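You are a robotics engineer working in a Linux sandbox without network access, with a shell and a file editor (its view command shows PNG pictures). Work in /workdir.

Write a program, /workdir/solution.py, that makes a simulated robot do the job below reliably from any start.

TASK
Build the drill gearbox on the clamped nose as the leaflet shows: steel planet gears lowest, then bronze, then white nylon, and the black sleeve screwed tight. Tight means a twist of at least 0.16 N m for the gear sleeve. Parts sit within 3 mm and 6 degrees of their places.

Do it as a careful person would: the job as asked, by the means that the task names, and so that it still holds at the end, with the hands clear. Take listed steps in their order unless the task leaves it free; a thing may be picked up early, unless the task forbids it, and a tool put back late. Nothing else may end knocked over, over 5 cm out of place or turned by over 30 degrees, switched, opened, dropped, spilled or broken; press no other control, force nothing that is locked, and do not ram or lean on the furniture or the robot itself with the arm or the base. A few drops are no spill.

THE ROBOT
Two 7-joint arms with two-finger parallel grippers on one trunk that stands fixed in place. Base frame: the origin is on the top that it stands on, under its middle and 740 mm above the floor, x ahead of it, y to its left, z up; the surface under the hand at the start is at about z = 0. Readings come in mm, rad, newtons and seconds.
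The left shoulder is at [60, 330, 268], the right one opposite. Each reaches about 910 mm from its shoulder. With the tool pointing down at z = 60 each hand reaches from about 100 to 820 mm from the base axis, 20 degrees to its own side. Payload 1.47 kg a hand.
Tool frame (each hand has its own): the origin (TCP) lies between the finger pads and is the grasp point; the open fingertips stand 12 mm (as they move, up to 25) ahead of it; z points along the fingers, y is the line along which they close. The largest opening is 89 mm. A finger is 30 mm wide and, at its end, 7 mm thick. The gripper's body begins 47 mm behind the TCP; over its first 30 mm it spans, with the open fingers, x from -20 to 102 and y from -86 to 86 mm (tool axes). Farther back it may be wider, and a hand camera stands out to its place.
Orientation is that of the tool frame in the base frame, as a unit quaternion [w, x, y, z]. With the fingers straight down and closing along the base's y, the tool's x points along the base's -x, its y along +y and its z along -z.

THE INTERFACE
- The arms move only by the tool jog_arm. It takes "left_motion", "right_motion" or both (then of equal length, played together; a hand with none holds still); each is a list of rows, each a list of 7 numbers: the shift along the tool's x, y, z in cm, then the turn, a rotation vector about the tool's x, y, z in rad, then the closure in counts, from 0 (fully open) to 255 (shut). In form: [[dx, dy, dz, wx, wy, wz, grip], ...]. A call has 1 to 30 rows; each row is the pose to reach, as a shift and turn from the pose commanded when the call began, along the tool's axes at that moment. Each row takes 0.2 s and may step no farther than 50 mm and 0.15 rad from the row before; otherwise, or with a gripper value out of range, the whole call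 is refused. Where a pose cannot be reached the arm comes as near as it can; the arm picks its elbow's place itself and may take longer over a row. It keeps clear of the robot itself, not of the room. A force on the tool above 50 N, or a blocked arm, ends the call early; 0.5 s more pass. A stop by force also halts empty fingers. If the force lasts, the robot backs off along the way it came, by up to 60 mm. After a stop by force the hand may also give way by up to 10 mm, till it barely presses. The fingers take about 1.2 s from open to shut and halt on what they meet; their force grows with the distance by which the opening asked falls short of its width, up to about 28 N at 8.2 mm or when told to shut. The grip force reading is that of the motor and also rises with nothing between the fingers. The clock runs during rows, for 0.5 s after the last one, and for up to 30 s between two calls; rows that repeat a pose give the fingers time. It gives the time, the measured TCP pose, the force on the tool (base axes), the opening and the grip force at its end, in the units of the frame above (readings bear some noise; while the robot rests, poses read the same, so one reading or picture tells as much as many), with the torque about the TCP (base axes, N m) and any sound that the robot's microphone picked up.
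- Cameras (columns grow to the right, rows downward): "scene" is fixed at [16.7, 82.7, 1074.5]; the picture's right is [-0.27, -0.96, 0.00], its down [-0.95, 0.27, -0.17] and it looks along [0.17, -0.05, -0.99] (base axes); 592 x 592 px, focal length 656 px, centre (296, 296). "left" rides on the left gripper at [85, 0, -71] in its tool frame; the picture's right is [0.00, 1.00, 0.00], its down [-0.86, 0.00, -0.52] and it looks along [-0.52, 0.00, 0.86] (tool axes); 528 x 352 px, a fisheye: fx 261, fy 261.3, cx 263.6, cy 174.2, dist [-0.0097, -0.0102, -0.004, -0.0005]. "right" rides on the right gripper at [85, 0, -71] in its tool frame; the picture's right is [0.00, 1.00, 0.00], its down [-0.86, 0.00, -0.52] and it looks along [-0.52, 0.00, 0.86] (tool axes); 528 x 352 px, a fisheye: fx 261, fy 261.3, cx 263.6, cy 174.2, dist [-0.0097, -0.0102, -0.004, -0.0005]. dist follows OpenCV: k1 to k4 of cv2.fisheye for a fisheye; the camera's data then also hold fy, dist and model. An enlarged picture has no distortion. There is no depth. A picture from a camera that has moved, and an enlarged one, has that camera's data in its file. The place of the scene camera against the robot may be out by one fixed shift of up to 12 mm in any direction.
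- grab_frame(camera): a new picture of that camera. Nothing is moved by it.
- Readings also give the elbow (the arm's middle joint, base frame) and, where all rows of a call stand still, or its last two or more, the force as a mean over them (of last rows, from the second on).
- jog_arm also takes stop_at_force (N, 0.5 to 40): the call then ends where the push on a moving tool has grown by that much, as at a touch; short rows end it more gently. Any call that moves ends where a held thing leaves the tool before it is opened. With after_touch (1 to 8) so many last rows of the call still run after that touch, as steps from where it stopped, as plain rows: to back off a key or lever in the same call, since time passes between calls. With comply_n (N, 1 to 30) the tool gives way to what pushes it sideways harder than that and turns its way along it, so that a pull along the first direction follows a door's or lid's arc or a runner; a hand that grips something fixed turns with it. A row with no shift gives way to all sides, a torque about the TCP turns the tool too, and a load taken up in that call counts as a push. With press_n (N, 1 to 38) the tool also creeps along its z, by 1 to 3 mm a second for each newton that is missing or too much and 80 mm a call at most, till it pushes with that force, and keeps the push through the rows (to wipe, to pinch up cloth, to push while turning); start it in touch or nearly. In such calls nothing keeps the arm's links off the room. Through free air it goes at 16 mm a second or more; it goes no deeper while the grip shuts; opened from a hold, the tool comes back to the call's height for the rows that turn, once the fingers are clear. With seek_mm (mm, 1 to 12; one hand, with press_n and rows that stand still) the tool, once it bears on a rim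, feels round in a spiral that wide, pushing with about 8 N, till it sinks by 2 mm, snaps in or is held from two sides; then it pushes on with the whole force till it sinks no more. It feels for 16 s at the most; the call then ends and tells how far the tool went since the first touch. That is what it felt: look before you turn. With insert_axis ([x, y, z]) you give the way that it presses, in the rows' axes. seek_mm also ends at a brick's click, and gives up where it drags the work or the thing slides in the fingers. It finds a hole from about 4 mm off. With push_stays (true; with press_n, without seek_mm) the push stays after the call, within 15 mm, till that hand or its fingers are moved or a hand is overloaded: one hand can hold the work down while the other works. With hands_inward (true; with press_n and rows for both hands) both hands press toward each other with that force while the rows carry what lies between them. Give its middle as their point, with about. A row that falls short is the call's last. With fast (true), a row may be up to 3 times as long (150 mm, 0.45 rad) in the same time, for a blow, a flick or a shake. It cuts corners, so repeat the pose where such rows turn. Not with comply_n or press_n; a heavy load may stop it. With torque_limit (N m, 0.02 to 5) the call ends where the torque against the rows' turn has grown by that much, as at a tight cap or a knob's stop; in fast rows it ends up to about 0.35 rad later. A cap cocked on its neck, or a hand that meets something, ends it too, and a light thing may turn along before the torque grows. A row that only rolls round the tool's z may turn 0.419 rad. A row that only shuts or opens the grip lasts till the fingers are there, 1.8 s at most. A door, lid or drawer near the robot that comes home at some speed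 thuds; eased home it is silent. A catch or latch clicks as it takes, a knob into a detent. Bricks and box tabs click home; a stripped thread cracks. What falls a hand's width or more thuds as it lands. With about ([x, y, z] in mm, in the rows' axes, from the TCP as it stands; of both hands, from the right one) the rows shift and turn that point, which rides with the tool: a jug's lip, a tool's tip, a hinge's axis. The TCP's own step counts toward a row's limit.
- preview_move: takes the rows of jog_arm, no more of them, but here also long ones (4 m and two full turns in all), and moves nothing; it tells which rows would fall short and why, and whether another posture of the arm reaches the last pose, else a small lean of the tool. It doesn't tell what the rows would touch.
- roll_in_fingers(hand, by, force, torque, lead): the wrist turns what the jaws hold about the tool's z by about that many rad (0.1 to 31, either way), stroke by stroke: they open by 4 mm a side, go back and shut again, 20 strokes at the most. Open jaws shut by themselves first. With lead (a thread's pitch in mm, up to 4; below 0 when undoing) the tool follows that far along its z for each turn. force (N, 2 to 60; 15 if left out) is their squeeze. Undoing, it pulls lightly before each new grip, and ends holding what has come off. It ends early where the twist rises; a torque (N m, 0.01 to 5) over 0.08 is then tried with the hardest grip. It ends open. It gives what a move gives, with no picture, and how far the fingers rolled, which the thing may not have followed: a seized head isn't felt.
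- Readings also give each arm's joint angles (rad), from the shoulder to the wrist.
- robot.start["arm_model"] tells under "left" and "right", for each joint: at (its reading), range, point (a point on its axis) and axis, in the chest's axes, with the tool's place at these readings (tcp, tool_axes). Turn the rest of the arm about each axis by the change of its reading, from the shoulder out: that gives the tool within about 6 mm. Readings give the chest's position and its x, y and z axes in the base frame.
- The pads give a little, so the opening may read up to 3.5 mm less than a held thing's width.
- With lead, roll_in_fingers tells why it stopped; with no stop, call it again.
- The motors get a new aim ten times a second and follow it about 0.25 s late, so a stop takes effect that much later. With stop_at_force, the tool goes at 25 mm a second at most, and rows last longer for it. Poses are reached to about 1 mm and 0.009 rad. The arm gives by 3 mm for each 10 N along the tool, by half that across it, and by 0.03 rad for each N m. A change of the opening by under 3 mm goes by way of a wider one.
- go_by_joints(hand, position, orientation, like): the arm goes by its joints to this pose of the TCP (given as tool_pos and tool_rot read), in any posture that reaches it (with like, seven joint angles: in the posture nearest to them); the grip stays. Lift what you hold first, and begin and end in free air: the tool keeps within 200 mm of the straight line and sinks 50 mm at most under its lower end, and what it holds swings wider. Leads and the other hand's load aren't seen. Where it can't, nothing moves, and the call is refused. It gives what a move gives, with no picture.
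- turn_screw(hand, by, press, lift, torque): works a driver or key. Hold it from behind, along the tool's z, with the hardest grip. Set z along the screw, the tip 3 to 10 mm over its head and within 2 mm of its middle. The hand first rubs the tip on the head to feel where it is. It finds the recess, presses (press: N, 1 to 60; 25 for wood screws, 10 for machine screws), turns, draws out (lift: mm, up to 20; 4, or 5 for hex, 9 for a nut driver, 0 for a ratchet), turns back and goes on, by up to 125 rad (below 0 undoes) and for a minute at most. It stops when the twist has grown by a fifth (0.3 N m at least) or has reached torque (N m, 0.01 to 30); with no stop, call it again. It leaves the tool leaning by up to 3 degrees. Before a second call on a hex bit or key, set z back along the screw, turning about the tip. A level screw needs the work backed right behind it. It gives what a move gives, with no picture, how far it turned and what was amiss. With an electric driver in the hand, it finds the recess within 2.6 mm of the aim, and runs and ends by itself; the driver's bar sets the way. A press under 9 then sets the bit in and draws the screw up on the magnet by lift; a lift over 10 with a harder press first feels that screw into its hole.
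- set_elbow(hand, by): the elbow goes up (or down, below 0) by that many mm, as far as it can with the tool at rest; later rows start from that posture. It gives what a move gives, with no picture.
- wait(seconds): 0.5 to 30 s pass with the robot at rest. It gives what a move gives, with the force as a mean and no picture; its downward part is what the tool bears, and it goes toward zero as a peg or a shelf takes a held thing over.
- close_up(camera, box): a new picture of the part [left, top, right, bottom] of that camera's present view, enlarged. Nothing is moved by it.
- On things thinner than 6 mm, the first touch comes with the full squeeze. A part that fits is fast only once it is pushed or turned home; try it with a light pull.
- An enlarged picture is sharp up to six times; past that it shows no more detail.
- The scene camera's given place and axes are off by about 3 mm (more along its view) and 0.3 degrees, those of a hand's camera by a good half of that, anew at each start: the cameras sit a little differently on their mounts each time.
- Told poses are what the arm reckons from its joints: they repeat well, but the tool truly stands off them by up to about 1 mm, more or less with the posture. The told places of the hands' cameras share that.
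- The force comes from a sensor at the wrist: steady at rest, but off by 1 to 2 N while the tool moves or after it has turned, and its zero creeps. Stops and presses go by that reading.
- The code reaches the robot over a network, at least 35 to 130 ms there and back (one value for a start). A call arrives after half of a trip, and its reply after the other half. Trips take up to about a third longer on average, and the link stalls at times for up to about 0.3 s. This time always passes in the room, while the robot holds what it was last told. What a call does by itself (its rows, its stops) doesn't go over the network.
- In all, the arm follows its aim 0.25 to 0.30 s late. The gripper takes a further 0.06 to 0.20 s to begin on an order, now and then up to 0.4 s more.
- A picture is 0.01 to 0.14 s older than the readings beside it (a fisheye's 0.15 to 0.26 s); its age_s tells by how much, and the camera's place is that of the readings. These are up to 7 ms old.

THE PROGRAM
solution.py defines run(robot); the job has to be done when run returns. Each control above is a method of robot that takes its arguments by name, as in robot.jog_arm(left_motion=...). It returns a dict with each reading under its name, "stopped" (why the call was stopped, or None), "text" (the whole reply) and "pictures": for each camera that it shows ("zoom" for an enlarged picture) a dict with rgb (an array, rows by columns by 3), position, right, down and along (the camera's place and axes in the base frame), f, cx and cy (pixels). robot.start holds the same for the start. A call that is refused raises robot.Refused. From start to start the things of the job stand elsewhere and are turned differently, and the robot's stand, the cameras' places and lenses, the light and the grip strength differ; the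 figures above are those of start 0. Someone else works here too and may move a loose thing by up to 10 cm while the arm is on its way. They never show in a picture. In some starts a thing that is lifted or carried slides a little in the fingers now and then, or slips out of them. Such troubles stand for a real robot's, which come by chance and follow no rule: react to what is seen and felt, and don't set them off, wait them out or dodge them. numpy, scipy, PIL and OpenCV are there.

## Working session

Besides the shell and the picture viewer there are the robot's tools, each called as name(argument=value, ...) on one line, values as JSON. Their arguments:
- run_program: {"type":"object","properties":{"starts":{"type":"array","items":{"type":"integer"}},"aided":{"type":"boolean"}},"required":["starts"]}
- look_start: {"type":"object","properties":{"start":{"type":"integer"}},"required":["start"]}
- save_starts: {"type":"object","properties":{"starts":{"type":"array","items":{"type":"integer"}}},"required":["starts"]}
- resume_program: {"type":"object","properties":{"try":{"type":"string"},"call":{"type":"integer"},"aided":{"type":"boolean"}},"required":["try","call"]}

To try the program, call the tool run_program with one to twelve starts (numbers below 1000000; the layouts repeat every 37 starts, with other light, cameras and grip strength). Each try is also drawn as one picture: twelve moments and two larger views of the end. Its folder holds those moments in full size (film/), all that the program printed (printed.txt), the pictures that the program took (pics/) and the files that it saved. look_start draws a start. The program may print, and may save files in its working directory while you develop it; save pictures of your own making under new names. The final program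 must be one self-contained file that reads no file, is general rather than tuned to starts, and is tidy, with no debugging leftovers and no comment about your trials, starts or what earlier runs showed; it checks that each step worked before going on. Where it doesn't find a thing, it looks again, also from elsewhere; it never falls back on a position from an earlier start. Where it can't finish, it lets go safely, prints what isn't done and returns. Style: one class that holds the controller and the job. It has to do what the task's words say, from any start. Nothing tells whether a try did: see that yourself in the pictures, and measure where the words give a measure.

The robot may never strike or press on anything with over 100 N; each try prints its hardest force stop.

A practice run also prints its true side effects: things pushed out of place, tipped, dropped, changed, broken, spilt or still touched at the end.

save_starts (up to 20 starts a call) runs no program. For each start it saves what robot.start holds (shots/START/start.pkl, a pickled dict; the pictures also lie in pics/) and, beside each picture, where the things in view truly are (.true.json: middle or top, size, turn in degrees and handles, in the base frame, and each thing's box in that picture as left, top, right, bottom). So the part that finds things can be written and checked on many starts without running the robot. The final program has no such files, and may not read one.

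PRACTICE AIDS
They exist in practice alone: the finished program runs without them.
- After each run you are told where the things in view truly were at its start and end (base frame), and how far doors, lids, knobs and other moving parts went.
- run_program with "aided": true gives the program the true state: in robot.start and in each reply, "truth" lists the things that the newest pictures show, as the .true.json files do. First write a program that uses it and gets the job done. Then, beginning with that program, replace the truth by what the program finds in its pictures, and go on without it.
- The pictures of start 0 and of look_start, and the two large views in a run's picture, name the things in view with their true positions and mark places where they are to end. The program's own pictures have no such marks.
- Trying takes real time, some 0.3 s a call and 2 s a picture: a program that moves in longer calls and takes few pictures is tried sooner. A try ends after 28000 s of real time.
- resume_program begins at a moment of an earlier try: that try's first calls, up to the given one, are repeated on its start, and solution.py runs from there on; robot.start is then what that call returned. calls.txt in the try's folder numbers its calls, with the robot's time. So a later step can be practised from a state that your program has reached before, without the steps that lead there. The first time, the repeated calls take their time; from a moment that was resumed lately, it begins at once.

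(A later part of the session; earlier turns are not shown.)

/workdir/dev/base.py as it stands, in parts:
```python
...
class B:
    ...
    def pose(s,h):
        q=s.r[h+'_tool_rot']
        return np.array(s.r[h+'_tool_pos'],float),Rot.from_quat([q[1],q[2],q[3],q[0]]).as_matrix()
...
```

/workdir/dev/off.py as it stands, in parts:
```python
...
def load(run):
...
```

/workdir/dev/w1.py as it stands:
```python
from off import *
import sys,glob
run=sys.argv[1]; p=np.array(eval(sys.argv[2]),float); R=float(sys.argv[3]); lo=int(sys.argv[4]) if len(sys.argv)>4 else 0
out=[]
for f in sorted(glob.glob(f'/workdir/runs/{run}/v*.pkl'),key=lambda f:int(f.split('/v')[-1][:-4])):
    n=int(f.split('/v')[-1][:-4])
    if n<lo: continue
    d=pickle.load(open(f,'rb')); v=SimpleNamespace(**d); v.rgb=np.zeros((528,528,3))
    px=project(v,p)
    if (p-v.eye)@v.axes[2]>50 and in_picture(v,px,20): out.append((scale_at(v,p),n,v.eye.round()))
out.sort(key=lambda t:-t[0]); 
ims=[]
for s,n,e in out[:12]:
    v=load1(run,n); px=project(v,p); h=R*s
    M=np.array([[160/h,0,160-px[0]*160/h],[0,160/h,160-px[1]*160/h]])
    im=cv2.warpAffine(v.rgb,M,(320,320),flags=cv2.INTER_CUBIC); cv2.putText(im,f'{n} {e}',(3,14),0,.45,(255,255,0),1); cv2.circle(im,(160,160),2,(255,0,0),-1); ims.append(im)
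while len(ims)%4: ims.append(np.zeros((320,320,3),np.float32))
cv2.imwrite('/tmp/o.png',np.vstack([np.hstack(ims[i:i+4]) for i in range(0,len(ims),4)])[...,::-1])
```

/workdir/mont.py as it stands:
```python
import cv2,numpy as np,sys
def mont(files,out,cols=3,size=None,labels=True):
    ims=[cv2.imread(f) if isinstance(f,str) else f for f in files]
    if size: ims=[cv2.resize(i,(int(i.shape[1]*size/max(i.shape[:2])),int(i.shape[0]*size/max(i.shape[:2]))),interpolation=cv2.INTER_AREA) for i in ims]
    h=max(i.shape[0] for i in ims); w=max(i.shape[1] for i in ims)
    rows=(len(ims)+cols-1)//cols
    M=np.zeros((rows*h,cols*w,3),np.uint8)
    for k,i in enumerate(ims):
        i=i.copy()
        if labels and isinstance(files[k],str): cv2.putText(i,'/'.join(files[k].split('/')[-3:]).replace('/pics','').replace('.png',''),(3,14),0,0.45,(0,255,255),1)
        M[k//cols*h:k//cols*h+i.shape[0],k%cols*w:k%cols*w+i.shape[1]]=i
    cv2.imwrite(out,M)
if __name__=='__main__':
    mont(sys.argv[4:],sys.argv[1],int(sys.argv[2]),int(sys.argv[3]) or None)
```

View /tmp/o.png

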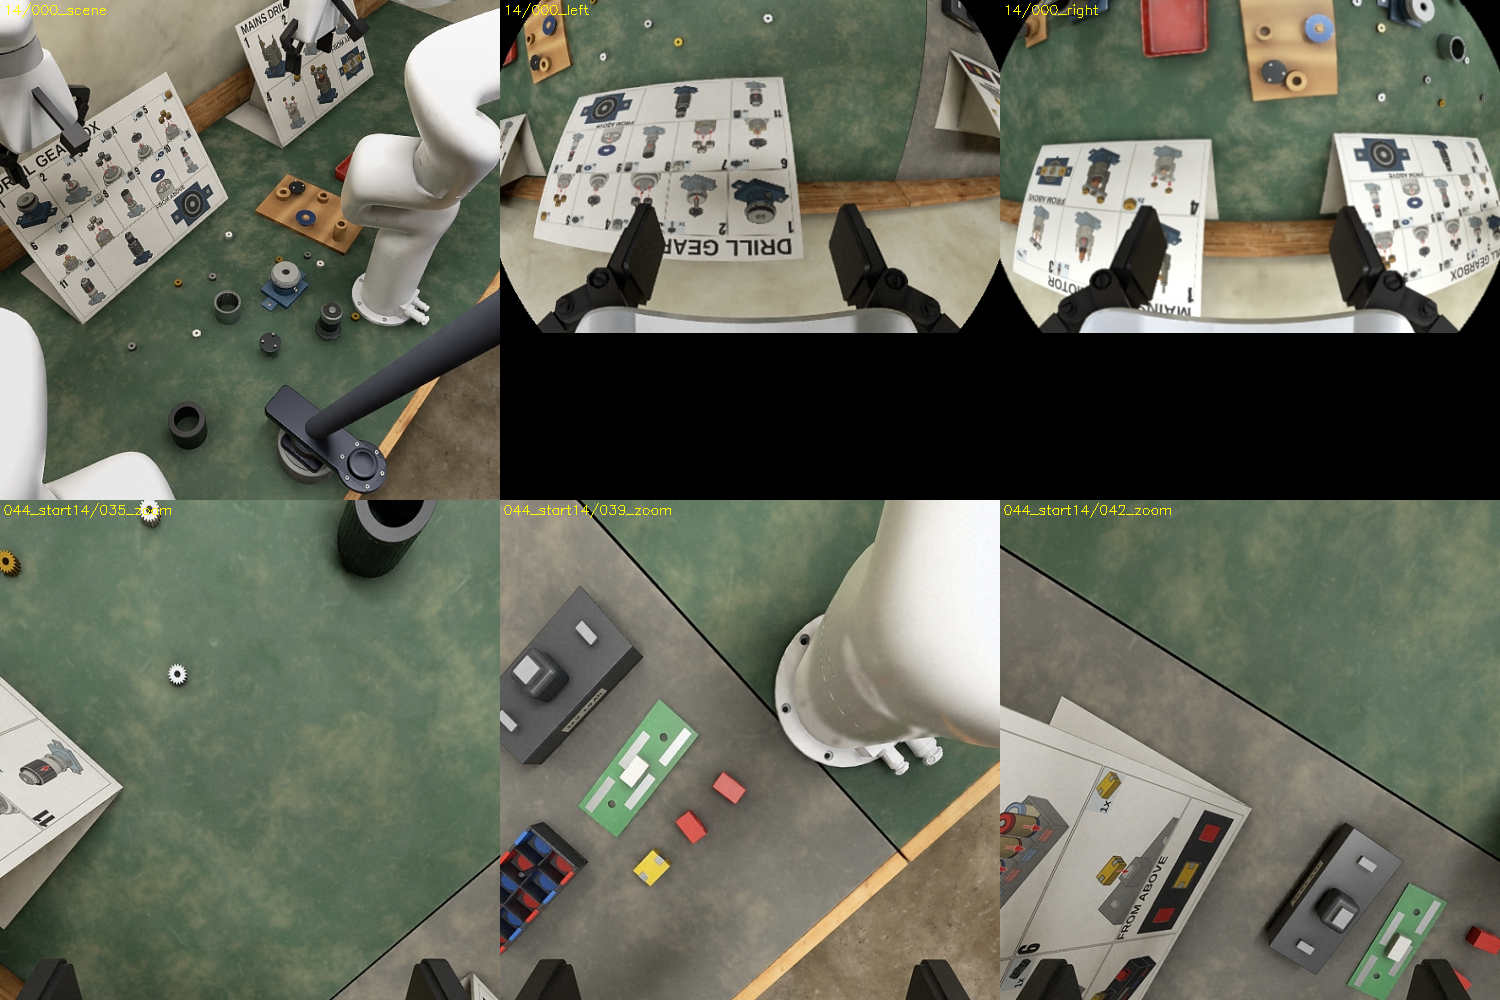

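```bash
cd /workdir && grep -n -i "leaflet\|tray\|FAR_SIDE\|WAY_MARGIN =\|BODY_MARGIN =\|^BENCH\|^CELL" src/1_geometry.py src/2_shapes.py src/4_vision.py; sed -n 110,262p src/8_survey.py; cat dev/kin.py | head -60
```

```text
src/2_shapes.py:128:    "tray": make_shape([brick((-90, 90), (-55, 55), (0, 28))]),
src/2_shapes.py:129:    "leaflet": make_shape([brick((-3, 200), (-216, 216), (0, 330))]),
src/2_shapes.py:140:FAR_SIDE = 650
src/4_vision.py:4:BODY_MARGIN = 8
src/4_vision.py:5:WAY_MARGIN = 14
src/4_vision.py:201:CELL = 4
src/4_vision.py:202:BENCH = np.stack(np.meshgrid(np.arange(-160.0, 720, CELL), np.arange(-720.0, 720, CELL), 0, indexing="ij"), -1)[:, :, 0]
                    scores[:, length(places - places[where]) < shape.size] = 0
                    guess = self.rest(view, shape, frame(places[where]) @ poses[which])
                    pose, support = locate(view, shape, [guess], spread(1.5, 0.7), [3, 3, 3, 0.06, 0.06, 0.3], blockers)
                    found.append(SimpleNamespace(support=support, kind=kind, pose=pose, view=view))
        return found

    def missing(self):
        """The kinds of which too few are known. Of the gears, only those count that match a step still to be done."""
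        known = [thing.kind for thing in self.things if thing.kind != "gear" or thing.base is not None]
        known += [gear.kind for metal in {metal for _, metal in self.steps if metal} for gear in self.loose("gear", metal)]
        return [kind for kind, count in COUNTS.items() if known.count(kind) < count]

    def recognise(self, views, kinds, least, ways=9):
        """Adds the parts that views show with more than a least share of their edges, the surest first.
        Returns the other sightings that may be true."""
        found, doubtful = [sighting for view in views if kinds for sighting in self.sightings(view, kinds, ways)], []
        for sighting in sorted(found, key=lambda sighting: -sighting.support - SHAPES[sighting.kind].size / 150):
            sighting.pose = self.rest(sighting.view, SHAPES[sighting.kind], sighting.pose)
            if sighting.support > 0.5 and self.is_new(sighting):
                if sighting.support > least + 0.08 * (sighting.kind not in self.missing()):
                    self.add(sighting.kind, sighting.pose)
                    LOG('FOUND', sighting.kind, P6(sighting.pose), '%.2f' % sighting.support, least, sighting.view.n)
                else:
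                    doubtful.append(sighting)
        return doubtful

    def is_new(self, sighting):
        """Whether a sighting is in plain view, in a place where no known thing is, and isn't just wood."""
        shape, pose = SHAPES[sighting.kind], sighting.pose
        points = apply(pose, shape.skin)
        twin = any(other is shape and length(apply(pose - place, shape.middle)) < 11 for other, place in self.blockers(pose[:3, 3]))
        seen = self.shows(sighting.view, points, self.things, 0)
        if twin or (self.room(points) < -2).mean() > 0.08 or seen.mean() < 0.45:
            return False
        within = 0.85 * points[seen] + 0.15 * apply(pose, shape.middle)
        return sighting.kind == "gear" or wooden(pick_pixels(sighting.view.rgb, project(sighting.view, within))).mean() < 0.6

    def confirm(self, sightings):
        """Looks from near by at doubtful sightings of missing parts, and adds what is surely there or seen again."""
        visited = []
        for sighting in sightings:
            middle = apply(sighting.pose, SHAPES[sighting.kind].middle)
            if len(visited) < 5 and sighting.kind in self.missing() and all(length(middle - at) > 20 for at in visited) and self.is_new(sighting):
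                visited.append(middle)
                LOG('CONFIRM', sighting.kind, P6(sighting.pose), '%.2f' % sighting.support, sighting.view.n)
                view = self.look(middle, SHAPES[sighting.kind].size + 30, 230, 0.5)
                for again in self.recognise([view] if view else [], self.missing(), 0.77):
                    agreed = again.kind == sighting.kind and length(apply(again.pose, SHAPES[again.kind].middle) - middle) < 10
                    if agreed and again.support > 0.65 and self.is_new(again):
                        self.add(again.kind, again.pose)
                        LOG('FOUND', again.kind, P6(again.pose), '%.2f' % again.support, 0.65, again.view.n)

    def strike_off(self, views):
        """Forgets the loose things in whose place a view shows a bare surface."""
        for view, thing in product(views, self.loose()):
            points = apply(thing.pose, thing.shape.skin)
            seen = self.shows(view, points, [other for other in self.things if other is not thing], 2)
            if seen.mean() > 0.6 and busy_at(view, points[seen]).mean() < 0.1:
                LOG('GONE', thing.kind, P6(thing.pose), view.n)
                self.forget(thing)

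    def note_shade(self, view, gear, pose):
        """Notes how yellow and how light a gear's flank is against the mat. Faces may glare; steel flanks mirror the mat."""
        pixels = view.rgb[::4, ::4].reshape(-1, 3)
        mat = pixels[pixels[:, 1] > 1.04 * pixels[:, [0, 2]].max(1)]
        outward = np.tile(on_circle(1, compass(90)), (3, 1))
        points = apply(pose, 7.2 * outward + np.outer(np.repeat([2.5, 4, 5.5], 90), Z))
        facing = outward @ pose[:3, :3].T @ unit(view.eye - pose[:3, 3])
        seen = (facing > 0.7 * facing.max()) & self.shows(view, points, [thing for thing in self.things if thing is not gear], 0.5)
        if seen.sum() > 20 and facing.max() > 0.25 and len(mat) > len(pixels) / 10:
            red, green, blue = np.median(pick_pixels(view.rgb, project(view, points[seen])), 0) / np.median(mat, 0) + 0.01
            gear.shades.append([0.35 - blue / red, np.log(red) + 3 * np.log(red / green) + 0.1, facing.max() ** 2])

    def loose(self, kind=None, metal=None):
        """The loose parts, or those of a kind; of gears, those that match a metal when all are dealt out to the steps left."""
        things = [thing for thing in self.things if thing.kind in ([kind] if kind else COUNTS) and thing.base is None]
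        if metal is None or not things:
            return things
        metals = [wanted for _, wanted in self.steps if wanted]
        shades = [np.array([[0, 0, 1e-3], *gear.shades]) for gear in things]
        yellow, light = np.transpose([np.average(shade[:, :2], 0, shade[:, 2]) for shade in shades])
        costs = {"steel": np.clip(light, -1.5, 1), "nylon": -np.clip(light, -1.5, 1), "bronze": -12 * yellow}
        gears, places = linear_sum_assignment(np.transpose([costs[wanted] for wanted in metals]))
        return [things[gear] for gear, place in zip(gears, places) if metals[place] == metal and costs[metal][gear] < 0.1]

    def find_nose(self, views):
        """Finds the nose, and the clamp round it. Tells whether it did."""
        found = [sighting for view in views for sighting in self.sightings(view, ["nose"], 1) if sighting.support > 0.6]
        if not found:
            return False
        best = max(found, key=lambda sighting: sighting.support)
        self.nose = self.add("nose", frame(self.rest(best.view, SHAPES["nose"], best.pose)[:3, 3] * [1, 1, 0]))
        turned = self.nose.pose @ spin(Z, compass(72) / 2)
        self.clamp = self.add("clamp", best_match(best.view, SHAPES["clamp"], turned, spread(2, 1), 1)[0])
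        self.clamp.pose[:3, 3] = self.nose.pose[:3, 3]
        return True

    def find_block(self, views, middle):
        """Finds the wooden block about the pose of its middle, which may be half a turn out."""
        shape, shifts = SHAPES["block"], spread(45, 3)
        poses = middle @ spin(Z, np.add.outer([0, np.pi], np.arange(-0.1, 0.11, 0.025)).ravel()) @ frame(Y * 40)
        views = [view for view in views if in_picture(view, project(view, apply(poses[0], shape.skin))).mean() > 0.3]
        scores = np.array([sum(scan(view, shape, pose, shifts, 2) for view in views) for pose in poses])
        which, where = np.unravel_index(scores.argmax(), scores.shape)
        pose, support = refine(views, shape, moved(poses[which], shifts[where]), [4, 4, 0.1, 0.001, 0.001, 0.05], (5, 3, 2.5))
        LOG('FOUND block', P6(pose), '%.2f' % support)
        self.add("block", pose)

    def examine(self, views):
        """Adds the missing parts that close views show, and notes the gears' shades."""
        self.recognise(views, self.missing(), 0.85, 1)
        self.confirm(self.recognise(views, self.missing(), 0.77))
        for view, gear in product(views, self.loose("gear")):
            if in_picture(view, project(view, gear.pose[:3, 3]), 30):
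                pose, support = locate(view, gear.shape, [gear.pose], spread(4, 1), [3, 3, 1, 0.02, 0.02, 0.3], self.blockers(gear.pose[:3, 3], [gear]))
                if support > 0.55:
                    self.note_shade(view, gear, pose)

    def survey(self):
        """Finds the furniture, the nose and the parts, and brings both arms' cameras to agree."""
        for hand in sorted(HANDS, key=lambda hand: self.way_to(hand, parking(self.arms[hand])) is None):
            self.park(hand)
        views = self.sweep(self.open_bench(), False)
        block = self.find_furniture(views)
        if not self.find_nose(views):
            views += self.sweep(self.open_bench(), False, 0)
            if not self.find_nose(views):
                raise Setback("the nose isn't to be seen")
        self.floor, self.sides = ABOVE_PARTS, [self.nose.pose[1, 3] - 330, self.nose.pose[1, 3] + 330]
        shifts = {hand: self.calibrate(hand) for hand in sorted(HANDS, key=lambda hand: hand not in self.working)}
        common = np.mean(list(shifts.values()), 0)
        self.nose.pose, self.clamp.pose = moved(self.nose.pose, common), moved(self.clamp.pose, common)
        for hand in HANDS:
            self.offset[hand] = shifts[hand] - common
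            self.commanded[hand] = moved(self.commanded[hand], -self.offset[hand])
        closer = self.sweep(self.unexplained(views), True)
        self.find_block(views + closer, block)
        self.examine(closer)
        if self.missing():
            self.look_again(views + self.sweep(self.open_bench() & self.mat & ~self.chart(views)[0], False))

    def look_again(self, views):
        """Looks closely, from a new side, at what wide views leave unexplained."""
        self.bearing += 2.4
        self.strike_off(views)
        self.examine(self.sweep(self.unexplained(views), True, self.bearing))

    def search(self, kind):
        """Looks for missing parts of a kind: about the places where things last were, then all over the mat."""
        near = np.any([length(BENCH - place * [1, 1, 0]) < 135 for place in self.traces[-3:]] or [~self.mat], 0)
        for cells in (near, self.mat):
            if kind in self.missing():
                self.look_again(self.sweep(cells & self.mat & self.open_bench(), False))
"""offline kinematic robot: follows commands exactly, no pictures"""
from off import *
class Kin(GearboxBuilder):
    rows=0
    def setpose(self,hand,T):
        q=solve(self.arms[hand],T)[0][0]; x,y,z,w=Rotation.from_matrix(T[:3,:3]).as_quat()
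        self.readings={**self.readings,hand+'_tool_pos':T[:3,3]+self.offset[hand],hand+'_tool_rot':[w,x,y,z],hand+'_joint angles':q}
        self.commanded[hand]=T
    def setw(self,hand):
        w=np.interp(self.order[hand],[0,50,100,150,200,230,255],[88.8,72.2,54,36.6,18.9,8.1,-.8])
        if self.order[hand]==255: w=self.wanted
        self.readings={**self.readings,hand+'_gripper_width':w}
    def follow(self,hand,poses,rest=0,**g):
        poses=list(poses); prev=self.commanded[hand]
        for p in poses:
            d=inverse(prev)@p; assert length(d[:3,3])<50 and length(turn_of(d))<.15,('step',length(d[:3,3]),length(turn_of(d))); prev=p
        self.rows+=len(poses)+rest; self.setpose(hand,poses[-1]); self.setw(hand)
    def grip(self,hand,width): self.order[hand]=closure(width); self.setw(hand)
    def pick(self,thing,grasp): self.wanted=thing.shape.width; super().pick(thing,grasp)
    def picture(self,hand,point,radius): return None
def fromdump(run,name):
    i=int(run.split('start')[1]); b=Kin(SimpleNamespace(start=pickle.load(open(f'/workdir/shots/{i%37}/start.pkl','rb'))))
    d=pickle.load(open(f'/workdir/runs/{run}/{name}.pkl','rb')); r=d.pop('readings',None); b.__dict__.update(d); b.floor=ABOVE_PARTS
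    for t in b.things+[t for t in b.load.values() if t]: t.shape=SHAPES[t.kind]
    for h in HANDS: b.setpose(h,b.commanded[h]); b.order[h]=0; b.setw(h)
    return b
class Blind(Kin):
    def jam_on(self,*a): return None
    def raise_elbow(self,h): pass
    def refit(self,*a): return True
    def look_ahead(self,*a): return False
    def aim(self,hand,target):
        held=self.tool(hand)@self.load[hand].in_hand
        return moved(self.tool(hand), apply(target.base.pose, target.local) - held[:3, 3], leaning(held, frame()), held[:3, 3])
    def seated(self,hand,thing,target): return self.settle(thing,[target],50)
    def search(self,kind): pass
    def follow(self,hand,poses,rest=0,**g):
        self.track_=getattr(self,'track_',[])+[(hand,p) for p in poses]; return super().follow(hand,poses,rest,**g)
def blind(run,name):
    b=fromdump(run,name); b.__class__=Blind; return b
```

```bash
cd /workdir && cat > dev/x1.py <<'E'
import pickle,glob,numpy as np
from core import *
for f in sorted(glob.glob('/workdir/runs/04[34]*/s01.pkl')):
    d=pickle.load(open(f,'rb'))
    print(f.split('/')[3], 'nose',d['nose'].pose[:2,3].round(0),'sides',np.round(d['sides']),[(t.kind,t.pose[:2,3].round(0).tolist(),round(np.degrees(np.arctan2(t.pose[1,1],t.pose[0,1])))) for t in d['things'] if t.kind in('leaflet','tray')])
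E
./py x1.py
```

```text
043_start18 nose [220. -21.] sides [-353.  488.] [('leaflet', [464.0, -36.0], 87), ('leaflet', [480.0, -536.0], 89), ('tray', [248.0, -396.0], 87)]
043_start21 nose [220. -21.] sides [-491.  406.] [('leaflet', [464.0, 24.0], 94), ('leaflet', [480.0, -552.0], 89), ('tray', [244.0, -396.0], 87)]
043_start24 nose [220. -19.] sides [-445.  425.] [('leaflet', [472.0, 88.0], 94), ('leaflet', [480.0, -532.0], 89), ('tray', [248.0, -392.0], 87)]
043_start5 nose [221. -20.] sides [-470.  467.] [('leaflet', [460.0, 20.0], 96), ('tray', [248.0, -396.0], 87)]
043_start6 nose [221. -20.] sides [-490.  420.] [('leaflet', [460.0, -32.0], 89), ('leaflet', [480.0, -536.0], 89), ('tray', [248.0, -396.0], 87)]
044_start10 nose [221.  80.] sides [-341.  513.] [('leaflet', [468.0, 172.0], 86), ('leaflet', [480.0, -460.0], 89), ('tray', [248.0, -296.0], 93)]
044_start14 nose [ 219. -220.] sides [-635.  292.] [('leaflet', [464.0, -124.0], 90), ('tray', [244.0, -588.0], 85)]
044_start16 nose [219. -21.] sides [-377.  452.] [('leaflet', [472.0, 40.0], 89), ('leaflet', [480.0, -536.0], 89), ('tray', [244.0, -392.0], 87)]
044_start20 nose [ 221. -121.] sides [-554.  378.] [('leaflet', [452.0, 4.0], 89), ('tray', [244.0, -496.0], 87)]
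044_start28 nose [220.  30.] sides [-429.  503.] [('leaflet', [464.0, -36.0], 89)]
044_start4 nose [220.  31.] sides [-432.  485.] [('leaflet', [472.0, 0.0], 94), ('tray', [244.0, -344.0], 87)]
```

```bash
cd /workdir && python3 - <<'E'
import pickle
for i in range(37):
    d=pickle.load(open(f'shots/{i}/start.pkl','rb'))
    print(i,d['left_tool_pos'],d['right_tool_pos'], end=' | ' if i%2==0 else '\n')
E
echo; grep -v "^  #" runs/044_start20/log.txt | grep -n "" | sed -n '/STEP/,$p' | grep -v "refit\|sight\|VERIFY\|DUMP\|took" | cut -c1-170 | head -70
```

```text
0 [356.1, 532.8, 371.3] [461.8, 27.6, 286.8] | 1 [453.7, 91.3, 274.2] [386.5, -255.3, 313.1]
2 [389.9, 38.5, 307.2] [422.0, -291.3, 278.1] | 3 [186.0, 710.1, 352.1] [389.3, 41.5, 316.0]
4 [422.1, 349.1, 265.4] [462.7, 22.1, 265.2] | 5 [358.9, 411.8, 332.2] [391.9, 19.8, 361.9]
6 [394.8, 304.0, 291.3] [384.2, -77.2, 344.2] | 7 [374.3, 442.7, 356.8] [388.8, 48.5, 297.7]
8 [332.8, 321.1, 357.7] [387.0, -58.7, 325.2] | 9 [397.4, 435.5, 301.6] [462.2, -19.2, 363.4]
10 [369.0, 417.1, 327.1] [461.8, -26.0, 307.1] | 11 [363.1, 146.4, 319.5] [440.9, -139.3, 292.6]
12 [331.8, 323.1, 356.4] [462.7, 9.9, 341.8] | 13 [424.7, 323.7, 291.0] [382.4, -85.4, 316.6]
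14 [462.0, 26.1, 364.8] [389.0, -484.5, 318.4] | 15 [435.6, 469.2, 367.2] [462.6, 17.9, 312.2]
16 [406.2, 223.1, 291.7] [386.0, -67.2, 347.6] | 17 [402.1, 230.2, 276.2] [376.9, -107.6, 321.7]
18 [342.2, 311.2, 370.6] [462.5, -19.4, 332.2] | 19 [417.7, 458.3, 311.7] [385.6, 66.9, 340.9]
20 [374.3, 115.6, 312.9] [346.9, -182.2, 353.3] | 21 [355.0, 296.9, 321.5] [461.9, -29.3, 348.7]
22 [367.5, 281.6, 331.8] [318.6, -32.5, 366.3] | 23 [374.5, 270.8, 361.9] [477.2, -116.7, 278.9]
24 [398.1, 237.1, 273.5] [382.1, -86.5, 309.0] | 25 [376.0, 518.5, 339.3] [383.6, 74.3, 310.0]
26 [378.7, 266.4, 306.0] [460.3, -49.9, 263.3] | 27 [476.2, 434.0, 263.8] [386.9, -56.2, 290.9]
28 [434.6, 327.7, 282.5] [320.0, -25.6, 367.0] | 29 [358.7, 337.6, 362.7] [461.6, -33.2, 364.8]
30 [316.7, -47.3, 370.9] [415.0, -487.8, 265.1] | 31 [364.9, 142.3, 354.1] [393.5, -243.0, 293.9]
32 [404.8, 496.6, 308.1] [388.8, 47.8, 334.8] | 33 [346.8, 307.4, 335.5] [459.9, -53.1, 362.8]
34 [386.2, 254.7, 322.9] [438.8, -147.2, 296.6] | 35 [342.8, 384.9, 356.0] [499.2, -24.9, 304.8]
36 [407.6, 219.1, 330.3] [379.2, -97.3, 352.8] | 
21:STEP ('spindle', None) 
22:plan spindle [140.1 -199.5 0.1|tilt 0.7 yaw 9] 1.3s ('left', 'cost 0.73', '[143.1 -195.5 59.7|tilt 15.2 yaw 45]', 47.0)
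24:plan spindle [138.5 -198.1 0.1|tilt 0.2 yaw 8] 0.9s ('left', 'cost 0.57', '[142.0 -194.5 59.8|tilt 15.2 yaw 45]', 47.0)
25:held spindle [10.7 -0.4 58.6|tilt 165.2 yaw 38] 0.79
27:insert spindle release 10.428571428571429 height 10.17 [10.7 -0.4 58.6|tilt 165.2 yaw 38]
31:STEP ('gear', 'steel') [[0.25, 0.5], [-0.54, -1.25], [-0.49, -0.72], [-0.43, 0.59], [-0.43, 0.44], [-0.52, -0.74], [0.29, 0.36], [0.3, 0.71], [-0.42, 0.47]]
32:plan gear [334.1 104.7 0.1|tilt 0.7 yaw 13] 0.4s ('left', 'cost 0.18', '[333.7 104.6 28.7|tilt 0.7 yaw 75]', 23.0)
34:plan gear [333.1 104.5 0.0|tilt 0.0 yaw 13] 0.2s ('left', 'cost 0.15', '[333.1 104.5 28.6|tilt 0.0 yaw 75]', 23.0)
35:SETBACK the fingers didn't close on the gear
36:plan gear [302.8 -130.8 0.0|tilt 0.4 yaw 7] 0.3s ('left', 'cost 0.21', '[302.8 -130.6 28.6|tilt 0.4 yaw 45]', 23.0)
38:plan gear [301.7 -129.2 0.0|tilt 0.0 yaw 7] 0.2s ('left', 'cost 0.15', '[301.6 -129.1 28.6|tilt 0.0 yaw 45]', 23.0)
39:held gear [-0.3 -0.0 28.4|tilt 179.8 yaw 38] 0.84
41:insert gear release 2.5 height 2.54 [-0.3 -0.0 28.4|tilt 179.8 yaw 38]
46:STEP ('gear', 'steel') 
47:plan gear [110.4 -172.4 0.0|tilt 0.4 yaw 15] 0.3s ('left', 'cost 0.93', '[110.2 -172.3 29.4|tilt 15.1 yaw 60]', 23.0)
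49:plan gear [108.8 -171.1 0.0|tilt 0.1 yaw 15] 0.3s ('left', 'cost 0.91', '[108.7 -171.2 29.4|tilt 15.1 yaw 60]', 23.0)
50:held gear [7.6 -0.1 28.6|tilt 164.8 yaw 46] 0.82
52:insert gear release 2.5 height 2.67 [7.6 -0.1 28.6|tilt 164.8 yaw 46]
57:STEP ('gear', 'steel') 
58:plan gear [333.1 104.5 0.0|tilt 0.0 yaw 13] 1.9s ('left', 'cost 0.32', '[327.1 104.5 28.6|tilt 0.0 yaw -0]', 23.0)
59:GONE gear [333.1 104.5 0.0|tilt 0.0 yaw 13] 167
60:SETBACK the gear isn't where it was
61:FOUND gear [251.5 145.0 0.0|tilt 0.2 yaw 13] 0.91 0.85 203
62:MISSING [] total 266 mount [-0.25 -1.18 -2.04] [ 1.05 -0.1  -1.25] offset [-0.82 -0.16  0.  ]
63:plan gear [251.5 145.0 0.0|tilt 0.2 yaw 13] 3.0s ('left', 'cost 0.61', '[248.5 139.7 28.6|tilt 0.2 yaw 60]', 23.0)
65:plan gear [251.2 145.1 0.0|tilt 0.0 yaw 13] 4.0s ('left', 'cost 0.54', '[246.0 142.1 28.6|tilt 0.0 yaw 30]', 23.0)
67:plan gear [250.8 145.3 0.0|tilt 0.1 yaw 13] 3.9s ('left', 'cost 0.51', '[245.0 143.8 28.6|tilt 0.1 yaw 15]', 23.0)
68:held gear [6.5 0.2 28.3|tilt 179.5 yaw 2] 0.87
70:insert gear release 2.5 height 2.48 [6.5 0.2 28.3|tilt 179.5 yaw 2]
75:STEP ('carrier', None) 
76:plan carrier [377.0 -184.1 0.1|tilt 0.6 yaw 39] 0.5s ('left', 'cost 0.23', '[376.8 -183.8 31.7|tilt 0.6 yaw -135]', 47.0)
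78:plan carrier [375.8 -182.7 0.0|tilt 0.1 yaw 39] 0.3s ('left', 'cost 0.15', '[375.8 -182.6 31.6|tilt 0.1 yaw -120]', 47.0)
79:held carrier [-0.0 0.0 32.2|tilt 179.8 yaw -159] 0.78
81:insert carrier release 1.0 height 1.23 [-0.0 0.0 32.2|tilt 179.8 yaw -159]
85:STEP ('gear', 'bronze') 
86:plan gear [231.9 188.0 0.1|tilt 0.5 yaw 14] 0.3s ('right', 'cost 0.52', '[231.6 188.0 28.6|tilt 0.5 yaw 60]', 23.0)
88:plan gear [229.1 188.2 0.0|tilt 0.1 yaw 14] 0.2s ('right', 'cost 0.12', '[229.1 188.2 28.6|tilt 0.1 yaw 45]', 23.0)
89:held gear [-0.7 -1.8 28.8|tilt 179.3 yaw 31] 0.79
91:insert gear release 2.5 height 2.70 [-0.7 -1.8 28.8|tilt 179.3 yaw 31]
96:STEP ('gear', 'bronze') 
97:plan gear [131.8 -282.7 0.0|tilt 0.3 yaw 3] 1.1s None
98:plan gear [96.1 -16.7 0.0|tilt 0.3 yaw 12] 0.9s ('right', 'cost 1.15', '[95.9 -16.6 29.4|tilt 14.8 yaw -15]', 23.0)
100:plan gear [94.7 -15.4 0.0|tilt 0.2 yaw 12] 1.5s ('right', 'cost 1.19', '[94.5 -15.3 29.4|tilt 15.0 yaw -0]', 23.0)
101:held gear [6.6 0.8 28.1|tilt 164.9 yaw -13] 0.85
103:insert gear release 2.5 height 2.08 [6.6 0.8 28.1|tilt 164.9 yaw -13]
108:STEP ('gear', 'bronze') 
109:plan gear [131.8 -282.7 0.0|tilt 0.3 yaw 3] 1.1s None
110:plan gear [131.8 -282.7 0.0|tilt 0.3 yaw 3] 1.4s None
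111:plan gear [131.8 -282.7 0.0|tilt 0.3 yaw 3] 1.2s None
112:plan ring [258.8 -15.5 0.2|tilt 0.5 yaw -0] 38.9s ('right', 'cost 1.48', '[255.1 -1.7 40.0|tilt 30.5 yaw 105]', 58.0)
113:FOUND washer [344.6 -189.6 8.3|tilt 14.1 yaw 9] 1.00 0.8 298
114:plan ring [258.8 -15.5 0.2|tilt 0.5 yaw -0] 35.4s ('right', 'cost 1.50', '[255.1 -1.7 40.0|tilt 30.5 yaw 105]', 58.0)
116:marks 0.90 0.31
117:plan ring [257.2 -13.1 0.0|tilt 0.3 yaw 2] 37.4s ('right', 'cost 1.50', '[250.2 -1.3 40.0|tilt 29.8 yaw 120]', 58.0)
118:held ring [11.7 0.6 39.2|tilt 149.9 yaw 115] 0.91
120:insert ring release 1.5 height 46.94 [11.7 0.6 39.2|tilt 149.9 yaw 115]
121:held ring [12.5 0.3 38.3|tilt 149.9 yaw 114] 0.93
123:insert ring release 1.5 height 47.15 [12.5 0.3 38.3|tilt 149.9 yaw 114]
124:held ring [12.7 0.3 38.1|tilt 150.0 yaw 113] 0.95
126:insert ring release 1.5 height 47.26 [12.7 0.3 38.1|tilt 150.0 yaw 113]
127:held ring [12.7 0.4 38.1|tilt 150.0 yaw 112] 0.95
129:insert ring release 1.5 height 47.14 [12.7 0.4 38.1|tilt 150.0 yaw 112]
130:held ring [12.6 0.3 38.0|tilt 149.9 yaw 112] 0.95
132:insert ring release 1.5 height 47.25 [12.6 0.3 38.0|tilt 149.9 yaw 112]
133:held ring [12.6 0.3 38.0|tilt 150.0 yaw 111] 0.95
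135:insert ring release 1.5 height 47.24 [12.6 0.3 38.0|tilt 150.0 yaw 111]
136:held ring [12.7 0.3 38.1|tilt 150.0 yaw 111] 0.95
138:insert ring release 1.5 height 47.15 [12.7 0.3 38.1|tilt 150.0 yaw 111]
139:held ring [12.8 0.3 38.1|tilt 149.9 yaw 111] 0.95
141:insert ring release 1.5 height 47.15 [12.8 0.3 38.1|tilt 149.9 yaw 111]
```

```bash
cd /workdir && n=$(grep -n "height 46.94" runs/044_start20/log.txt | cut -d: -f1); sed -n "$((n-9)),$((n+8))p" runs/044_start20/log.txt | cut -c1-420; grep -n "SETBACK\|^plan" runs/044_start20/log.txt | tail -50 | cut -c1-150 | awk 'NR%3==0'; ./py w1.py 044_start20 "(131,-282,10)" 60 280
```

```text
  #312 prev r n8 0.6s [151.9 -250.7 106.6|tilt 29.7 yaw 42] F [1.6, 0.8, -1.9] Tz -0.04 w 48.5 23.8 q3 -0.30 q6 1.34 ['ok']
  #313 jog_ r n11 1.9s [144.2 -258.8 91.2|tilt 28.8 yaw 43] F [8.5, 7.6, 0.4] Tz -0.05 w 48.5 22.8 q3 -0.32 q6 1.29 
  #314 jog_ r n3 0.9s [149.0 -263.1 94.2|tilt 29.2 yaw 43] F [3.0, 6.3, -2.1] Tz -0.18 w 48.5 23.7 q3 -0.33 q6 1.31 
  #315 prev r n10 0.7s [149.0 -263.1 94.2|tilt 29.2 yaw 43] F [3.0, 6.3, -2.1] Tz -0.18 w 48.5 23.7 q3 -0.33 q6 1.31 ['ok']
  #316 jog_ r n13 2.3s [143.3 -259.5 91.3|tilt 29.2 yaw 43] F [7.9, 6.7, 1.2] Tz -0.04 w 48.5 22.9 q3 -0.30 q6 1.29 
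held ring [11.7 0.6 39.2|tilt 149.9 yaw 115] 0.91
sight gear [130.4 -281.9 0.0|tilt 0.0 yaw 3] 0.86
  #318 jog_ r n2 0.7s [142.2 -259.3 87.9|tilt 29.3 yaw 43] F [8.1, 7.6, 4.0] Tz -0.06 w 48.1 23.6 q3 -0.30 q6 1.28 ["right hand out of reach, approached as far as the arm can: row 1 (row 1: the arm would meet the robot's body; short by 5.0 mm and 0.0 rad)"]
  #319 jog_ r n17 0.9s [141.8 -259.0 86.7|tilt 29.4 yaw 43] F [6.9, 6.8, 3.2] Tz -0.02 w 48.1 24.0 q3 -0.30 q6 1.27 ["right hand out of reach, approached as far as the arm can: row 2 (row 2: the arm would meet the robot's body; short by 5.0 mm and 0.0 rad)"]
insert ring release 1.5 height 46.94 [11.7 0.6 39.2|tilt 149.9 yaw 115]
  #320 jog_ r n4 0.7s [141.8 -259.0 86.7|tilt 29.4 yaw 43] F [7.0, 6.9, 3.2] Tz -0.02 w 48.1 23.6 q3 -0.30 q6 1.27 ["right hand out of reach, approached as far as the arm can: row 1 (row 1: the arm would meet the robot's body; short by 7.0 mm and 0.017 rad)"]
held ring [12.5 0.3 38.3|tilt 149.9 yaw 114] 0.93
sight gear [130.2 -281.6 0.0|tilt 0.0 yaw 3] 0.86
  #322 jog_ r n2 0.7s [141.8 -259.0 86.7|tilt 29.4 yaw 43] F [6.8, 7.0, 3.3] Tz -0.03 w 48.1 23.6 q3 -0.30 q6 1.27 ["right hand out of reach, approached as far as the arm can: row 1 (row 1: the arm would meet the robot's body; short by 9.0 mm and 0.017 rad)"]
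  #323 jog_ r n17 0.9s [141.7 -259.0 86.6|tilt 29.4 yaw 43] F [6.7, 6.6, 3.6] Tz -0.02 w 48.1 23.4 q3 -0.30 q6 1.27 ["right hand out of reach, approached as far as the arm can: row 2 (row 2: the arm would meet the robot's body; short by 6.0 mm and 0.0 rad)"]
insert ring release 1.5 height 47.15 [12.5 0.3 38.3|tilt 149.9 yaw 114]
  #324 jog_ r n4 0.7s [141.7 -259.1 86.6|tilt 29.4 yaw 43] F [6.8, 7.0, 3.6] Tz -0.01 w 48.1 23.2 q3 -0.30 q6 1.27 ["right hand out of reach, approached as far as the arm can: row 1 (row 1: the arm would meet the robot's body; short by 8.0 mm and 0.017 rad)"]
held ring [12.7 0.3 38.1|tilt 150.0 yaw 113] 0.95
764:plan gear [130.1 -281.6 0.0|tilt 0.0 yaw 0] 0.4s None
777:plan ring [224.3 25.6 0.4|tilt 0.2 yaw 106] 14.4s ('right', 'cost 1.46', '[237.5 29.3 40.3|tilt 29.9 yaw 15]', 58.0)
856:plan gear [129.9 -281.8 0.0|tilt 0.0 yaw 0] 0.4s None
865:plan ring [261.6 95.4 -0.0|tilt 0.3 yaw 168] 12.9s ('right', 'cost 1.44', '[271.2 105.1 40.0|tilt 29.7 yaw 45]', 58.0)
898:plan gear [129.9 -281.8 0.0|tilt 0.0 yaw 0] 0.4s None
907:plan ring [226.4 31.6 0.0|tilt 0.3 yaw -163] 13.0s ('right', 'cost 1.44', '[238.2 38.5 40.0|tilt 29.7 yaw 30]', 58.0)
943:plan gear [129.9 -281.8 0.0|tilt 0.0 yaw 0] 0.4s None
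946:plan ring [258.8 94.7 -0.0|tilt 0.4 yaw -105] 13.1s ('right', 'cost 1.44', '[266.0 106.8 39.9|tilt 30.3 yaw 60]', 58.0)
987:plan gear [129.9 -281.8 0.0|tilt 0.0 yaw 0] 0.4s None
990:plan ring [223.2 26.9 0.3|tilt 0.4 yaw -90] 13.6s ('right', 'cost 1.45', '[233.1 36.5 40.3|tilt 29.9 yaw 45]', 58.0)
1075:plan gear [129.8 -281.5 0.0|tilt 0.0 yaw 0] 0.4s None
1078:plan ring [259.5 95.7 0.5|tilt 0.5 yaw -15] 15.6s ('right', 'cost 1.47', '[263.2 108.7 40.5|tilt 29.5 yaw 75]', 58.0)
1095:plan ring [262.0 93.7 0.2|tilt 0.2 yaw -15] 17.1s ('right', 'cost 1.54', '[275.3 90.3 40.2|tilt 29.9 yaw -15]', 58.0)
1172:plan gear [129.9 -281.2 0.0|tilt 0.0 yaw 0] 0.4s None
1175:plan ring [223.2 27.9 0.9|tilt 0.2 yaw 120] 16.0s ('right', 'cost 1.47', '[230.1 40.0 40.8|tilt 30.2 yaw 60]', 58.0)
1192:plan ring [226.0 25.2 0.1|tilt 0.2 yaw 121] 15.1s ('right', 'cost 1.53', '[237.9 18.5 40.1|tilt 29.9 yaw -30]', 58.0)[ WARN:0@0.359] global loadsave.cpp:1063 imwrite_ Unsupported depth image for selected encoder is fallbacked to CV_8U.
```

View /tmp/o.png

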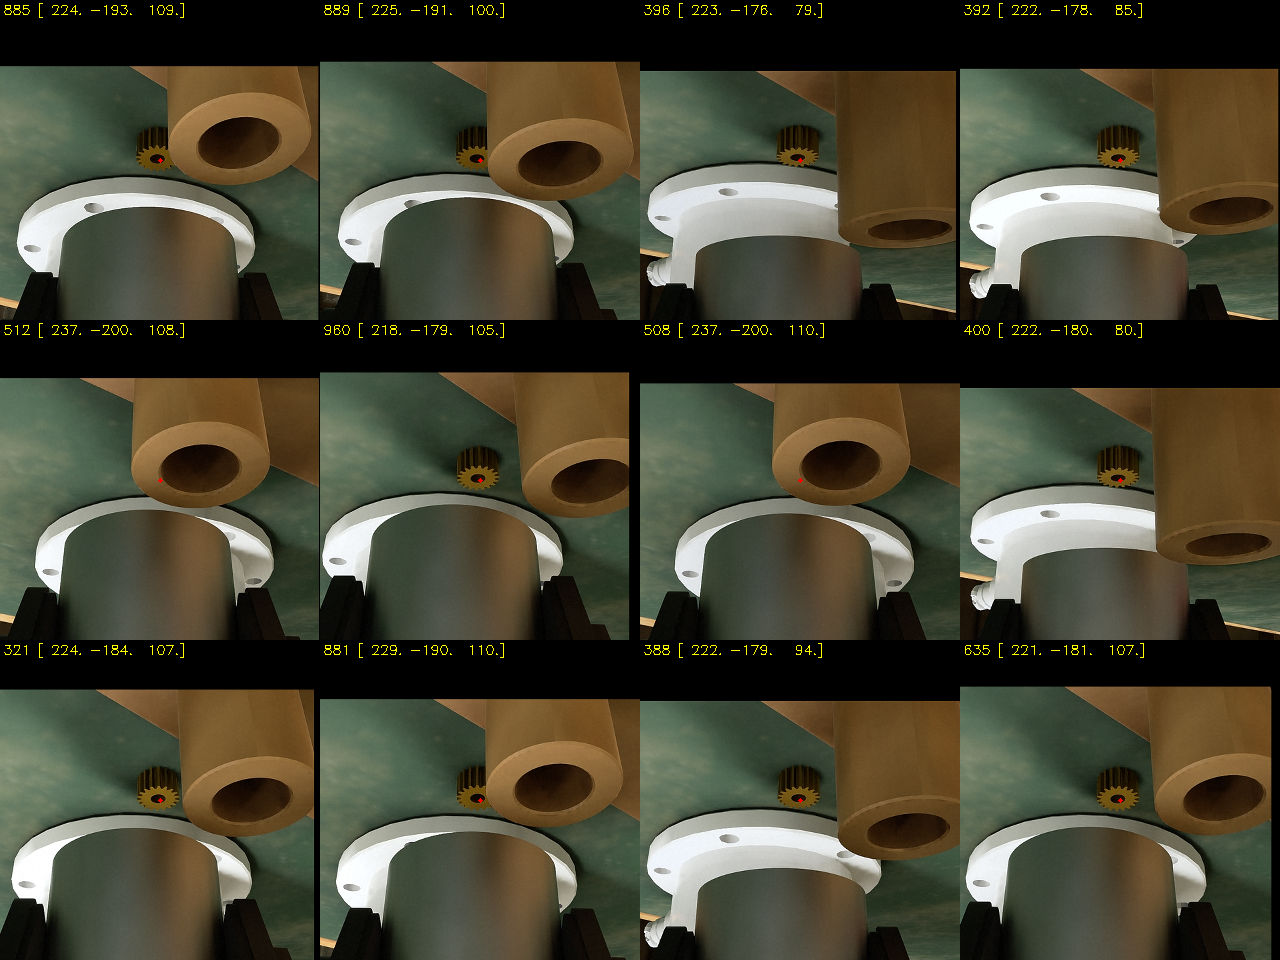

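```bash
cd /workdir && ls runs/044_start20/film; grep -n "^3[12][0-9]" runs/044_start20/calls.txt | head -5 | cut -c1-200; python3 mont.py /tmp/o.png 3 520 $(ls runs/044_start20/film/*.png | sed -n '5,10p'); sed -n 112,178p src/2_shapes.py
```

```text
00_0s.png
01_57s.png
02_109s.png
03_174s.png
04_277s.png
05_429s.png
06_701s.png
07_919s.png
08_1153s.png
09_1358s.png
10_1688s.png
11_1978s.png
310:310 558.4 s jog_arm
311:311 559.6 s jog_arm
312:312 560.5 s preview_move
313:313 563.4 s jog_arm
314:314 564.6 s jog_arm
    "ring": part([tube(24.65, 0, 41.2, hole=20.5, edges="bsB"), tube(24.6, 41.2, 43, hole=22.95, edges="tT")], 49, 33, 10, 40, 3),
    "washer": part([tube(22, 0, 1.2, hole=8, edges="tT")], 44, 0.6, -2, 2, 7.5, dip=5.4),
    "motor": part([tube(6, 0, 10, edges=""), tube(24.6, 10, 13, edges="bs"), tube(23.5, 13, 14, edges="t"),
                   tube(18.75, 14, 28, edges="bs"), tube(19, 28, 56.2), tube(18.75, 56.2, 69.8, edges="ts"),
                   tube(16.65, 69.8, 71.6, edges="t"), tube(6.6, 71.6, 74.3, edges="t"),
                   tube(14, 71.6, 76, hole=12, edges="")], 38, 50, 11, 10, 2),
    "sleeve": part([tube(28.8, 0, 55, hole=25, edges="bsB"), tube(28.5, 55, 57.8, hole=19.4, edges="tT")], 57.5, 54, 4, 118, 12),
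    "nose": make_shape([tube(23.9, 59.8, 62, hole=8.28, edges="tT"), tube(24.9, 51.4, 59.8, hole=6.17, edges="T"),
                        tube(28.35, 46, 51.4), tube(24.2, 13, 36, edges="s"), tube(17, 0, 46, edges="")]),
    "clamp": make_shape([brick((-34, 34), (-34, 34), (0, 12.5)), brick((-12, 12), (-58, 58), (0, 3.5), edges="t"),
                         *(tube(4.8, 3.5, 7, at=(0, y), edges="t") for y in (-46, 46)), tube(24, 12.5, 36, edges=""),
                         brick((-30, -24), (-6, 6), (20, 33), edges=""), tube(25, 36, 62, edges="")], folds=2, low=True),
    "block": make_shape([brick((-109, 109), (-109, 29), (0, 12)), tube(13, 12, 25.3, edges=""),
                         tube(6, 25.3, 29.5, edges=""), tube(13, 12, 55, hole=7, at=(-80, 0), edges="tsT"),
                         tube(13, 12, 24, hole=7, at=(-80, -80), edges="tT"), tube(13, 12, 24, hole=7, at=(0, -80), edges="tT"),
                         tube(16, 12, 24.5, hole=7.3, at=(80, -40), edges="tT")], folds=1, low=True),
    "tray": make_shape([brick((-90, 90), (-55, 55), (0, 28))]),
    "leaflet": make_shape([brick((-3, 200), (-216, 216), (0, 330))]),
}
WASHER_HOLE = make_shape([tube(22, 0, 1.2, hole=8, edges="T")], entry=2)
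END_MARKS = {"ring": make_shape([tube(24.65, 0, 41.2, hole=20.5, edges="t"), tube(24.6, 41.2, 43, hole=22.95, edges="T")]),
             "sleeve": make_shape([tube(28.8, 0, 55, hole=25, edges="B"), tube(28.5, 55, 57.8, hole=19.4, edges="T")])}
GEAR_ON_EDGE = make_shape([tube(7.96, 0, 9, hole=2.7, teeth=18, edges="tbrTB")], folds=18, rough=make_shape(
    [tube(7.4, 0, 9, hole=2.7, edges="tbs"), *(tube(0.2, 1, 8, at=at, edges="s") for at in on_circle(7.5, compass(12)))]))
CARRIER_ON_PINS = make_shape([tube(4.4, 0, 0.6, edges="b"), tube(6.6, 0.6, 9, teeth=15, edges="b"), tube(19.17, 9.6, 12.25)],
                             folds=15, rough=make_shape([tube(5.8, 0, 9.6, edges="b"), tube(19, 9.6, 12.6)]))
TRUNK = make_shape([tube(53, 0, 45, edges=""), brick((-36, 36), (-36, 36), (45, 90)), brick((-110, 73), (-27, 27), (82, 108)),
                    tube(38, 82, 112, at=(-75, 0))])
FAR_SIDE = 650
POLE = np.linspace([-5, 0, 100], [-135, 0, 700], 30)
ARM_FOOT = make_shape([tube(63.5, 0, 9), tube(50, 9, 330), brick((-100, -40), (-30, 30), (0, 60))])
ARM_ZONE = make_shape([tube(76, 0, 130), tube(86, 130, 330), brick((-108, -40), (-38, 38), (0, 68))])


def fingertip(width):
    """How far the fingertips stand ahead of the TCP at an opening."""
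    return np.interp(width, [13, 25, 38, 44, 57, 68.8, 88.8], [25.4, 25.2, 24.3, 23.7, 21.7, 19, 12.3])


def closure(width):
    """The gripper's order for an opening."""
    return float(np.interp(width, [-0.8, 8.1, 18.9, 36.6, 54, 72.2, 88.8], [255, 230, 200, 150, 100, 50, 0]))


@lru_cache(maxsize=None)
def gripper(width):
    """The hand with its camera in the tool frame, at an opening in whole mm."""
    tip, pad = fingertip(width), width / 2
    knuckle = np.interp(width, [16, 38, 57, 89], [59, 68, 76, 86])
    fingers, body = [], []
    for side in (-1, 1):
        fingers += [brick((-15, 15), (side * pad, side * (pad + thick)), (tip - back - 12, tip - back))
                    for back, thick in ((0, 8.5), (12, 11), (24, 14))]
        body += [brick((-14, 14), (side * pad, side * (pad + 20)), (-50, tip - 36)),
                 brick((-8, 8), (side * pad, side * (pad + 18 + knuckle) / 2), (-60, tip - 48)),
                 brick((-8, 8), (side * 45, side * knuckle), (-80, tip - 58))]
    body += [brick((-24, 24), (-52, 52), (-80, -47)), brick((-32, 32), (-52, 52), (-120, -80)),
             brick((-38, 38), (-50, 50), (-160, -120)), tube(42, -250, -160),
             brick((-56, -32), (-22, 22), (-120, -77)), brick((72, 103), (-15, 15), (-101, -62)),
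             brick((36, 80), (-7, 7), (-126, -88))]
    shape = make_shape(fingers + body)
    shape.skin = np.vstack([skin(fingers, 4), skin(body, 12)])
    shape.corners = skin(fingers + body, 100)
    shape.coarse = np.vstack([skin(fingers, 13), skin(body, 30)])
    return shape
```

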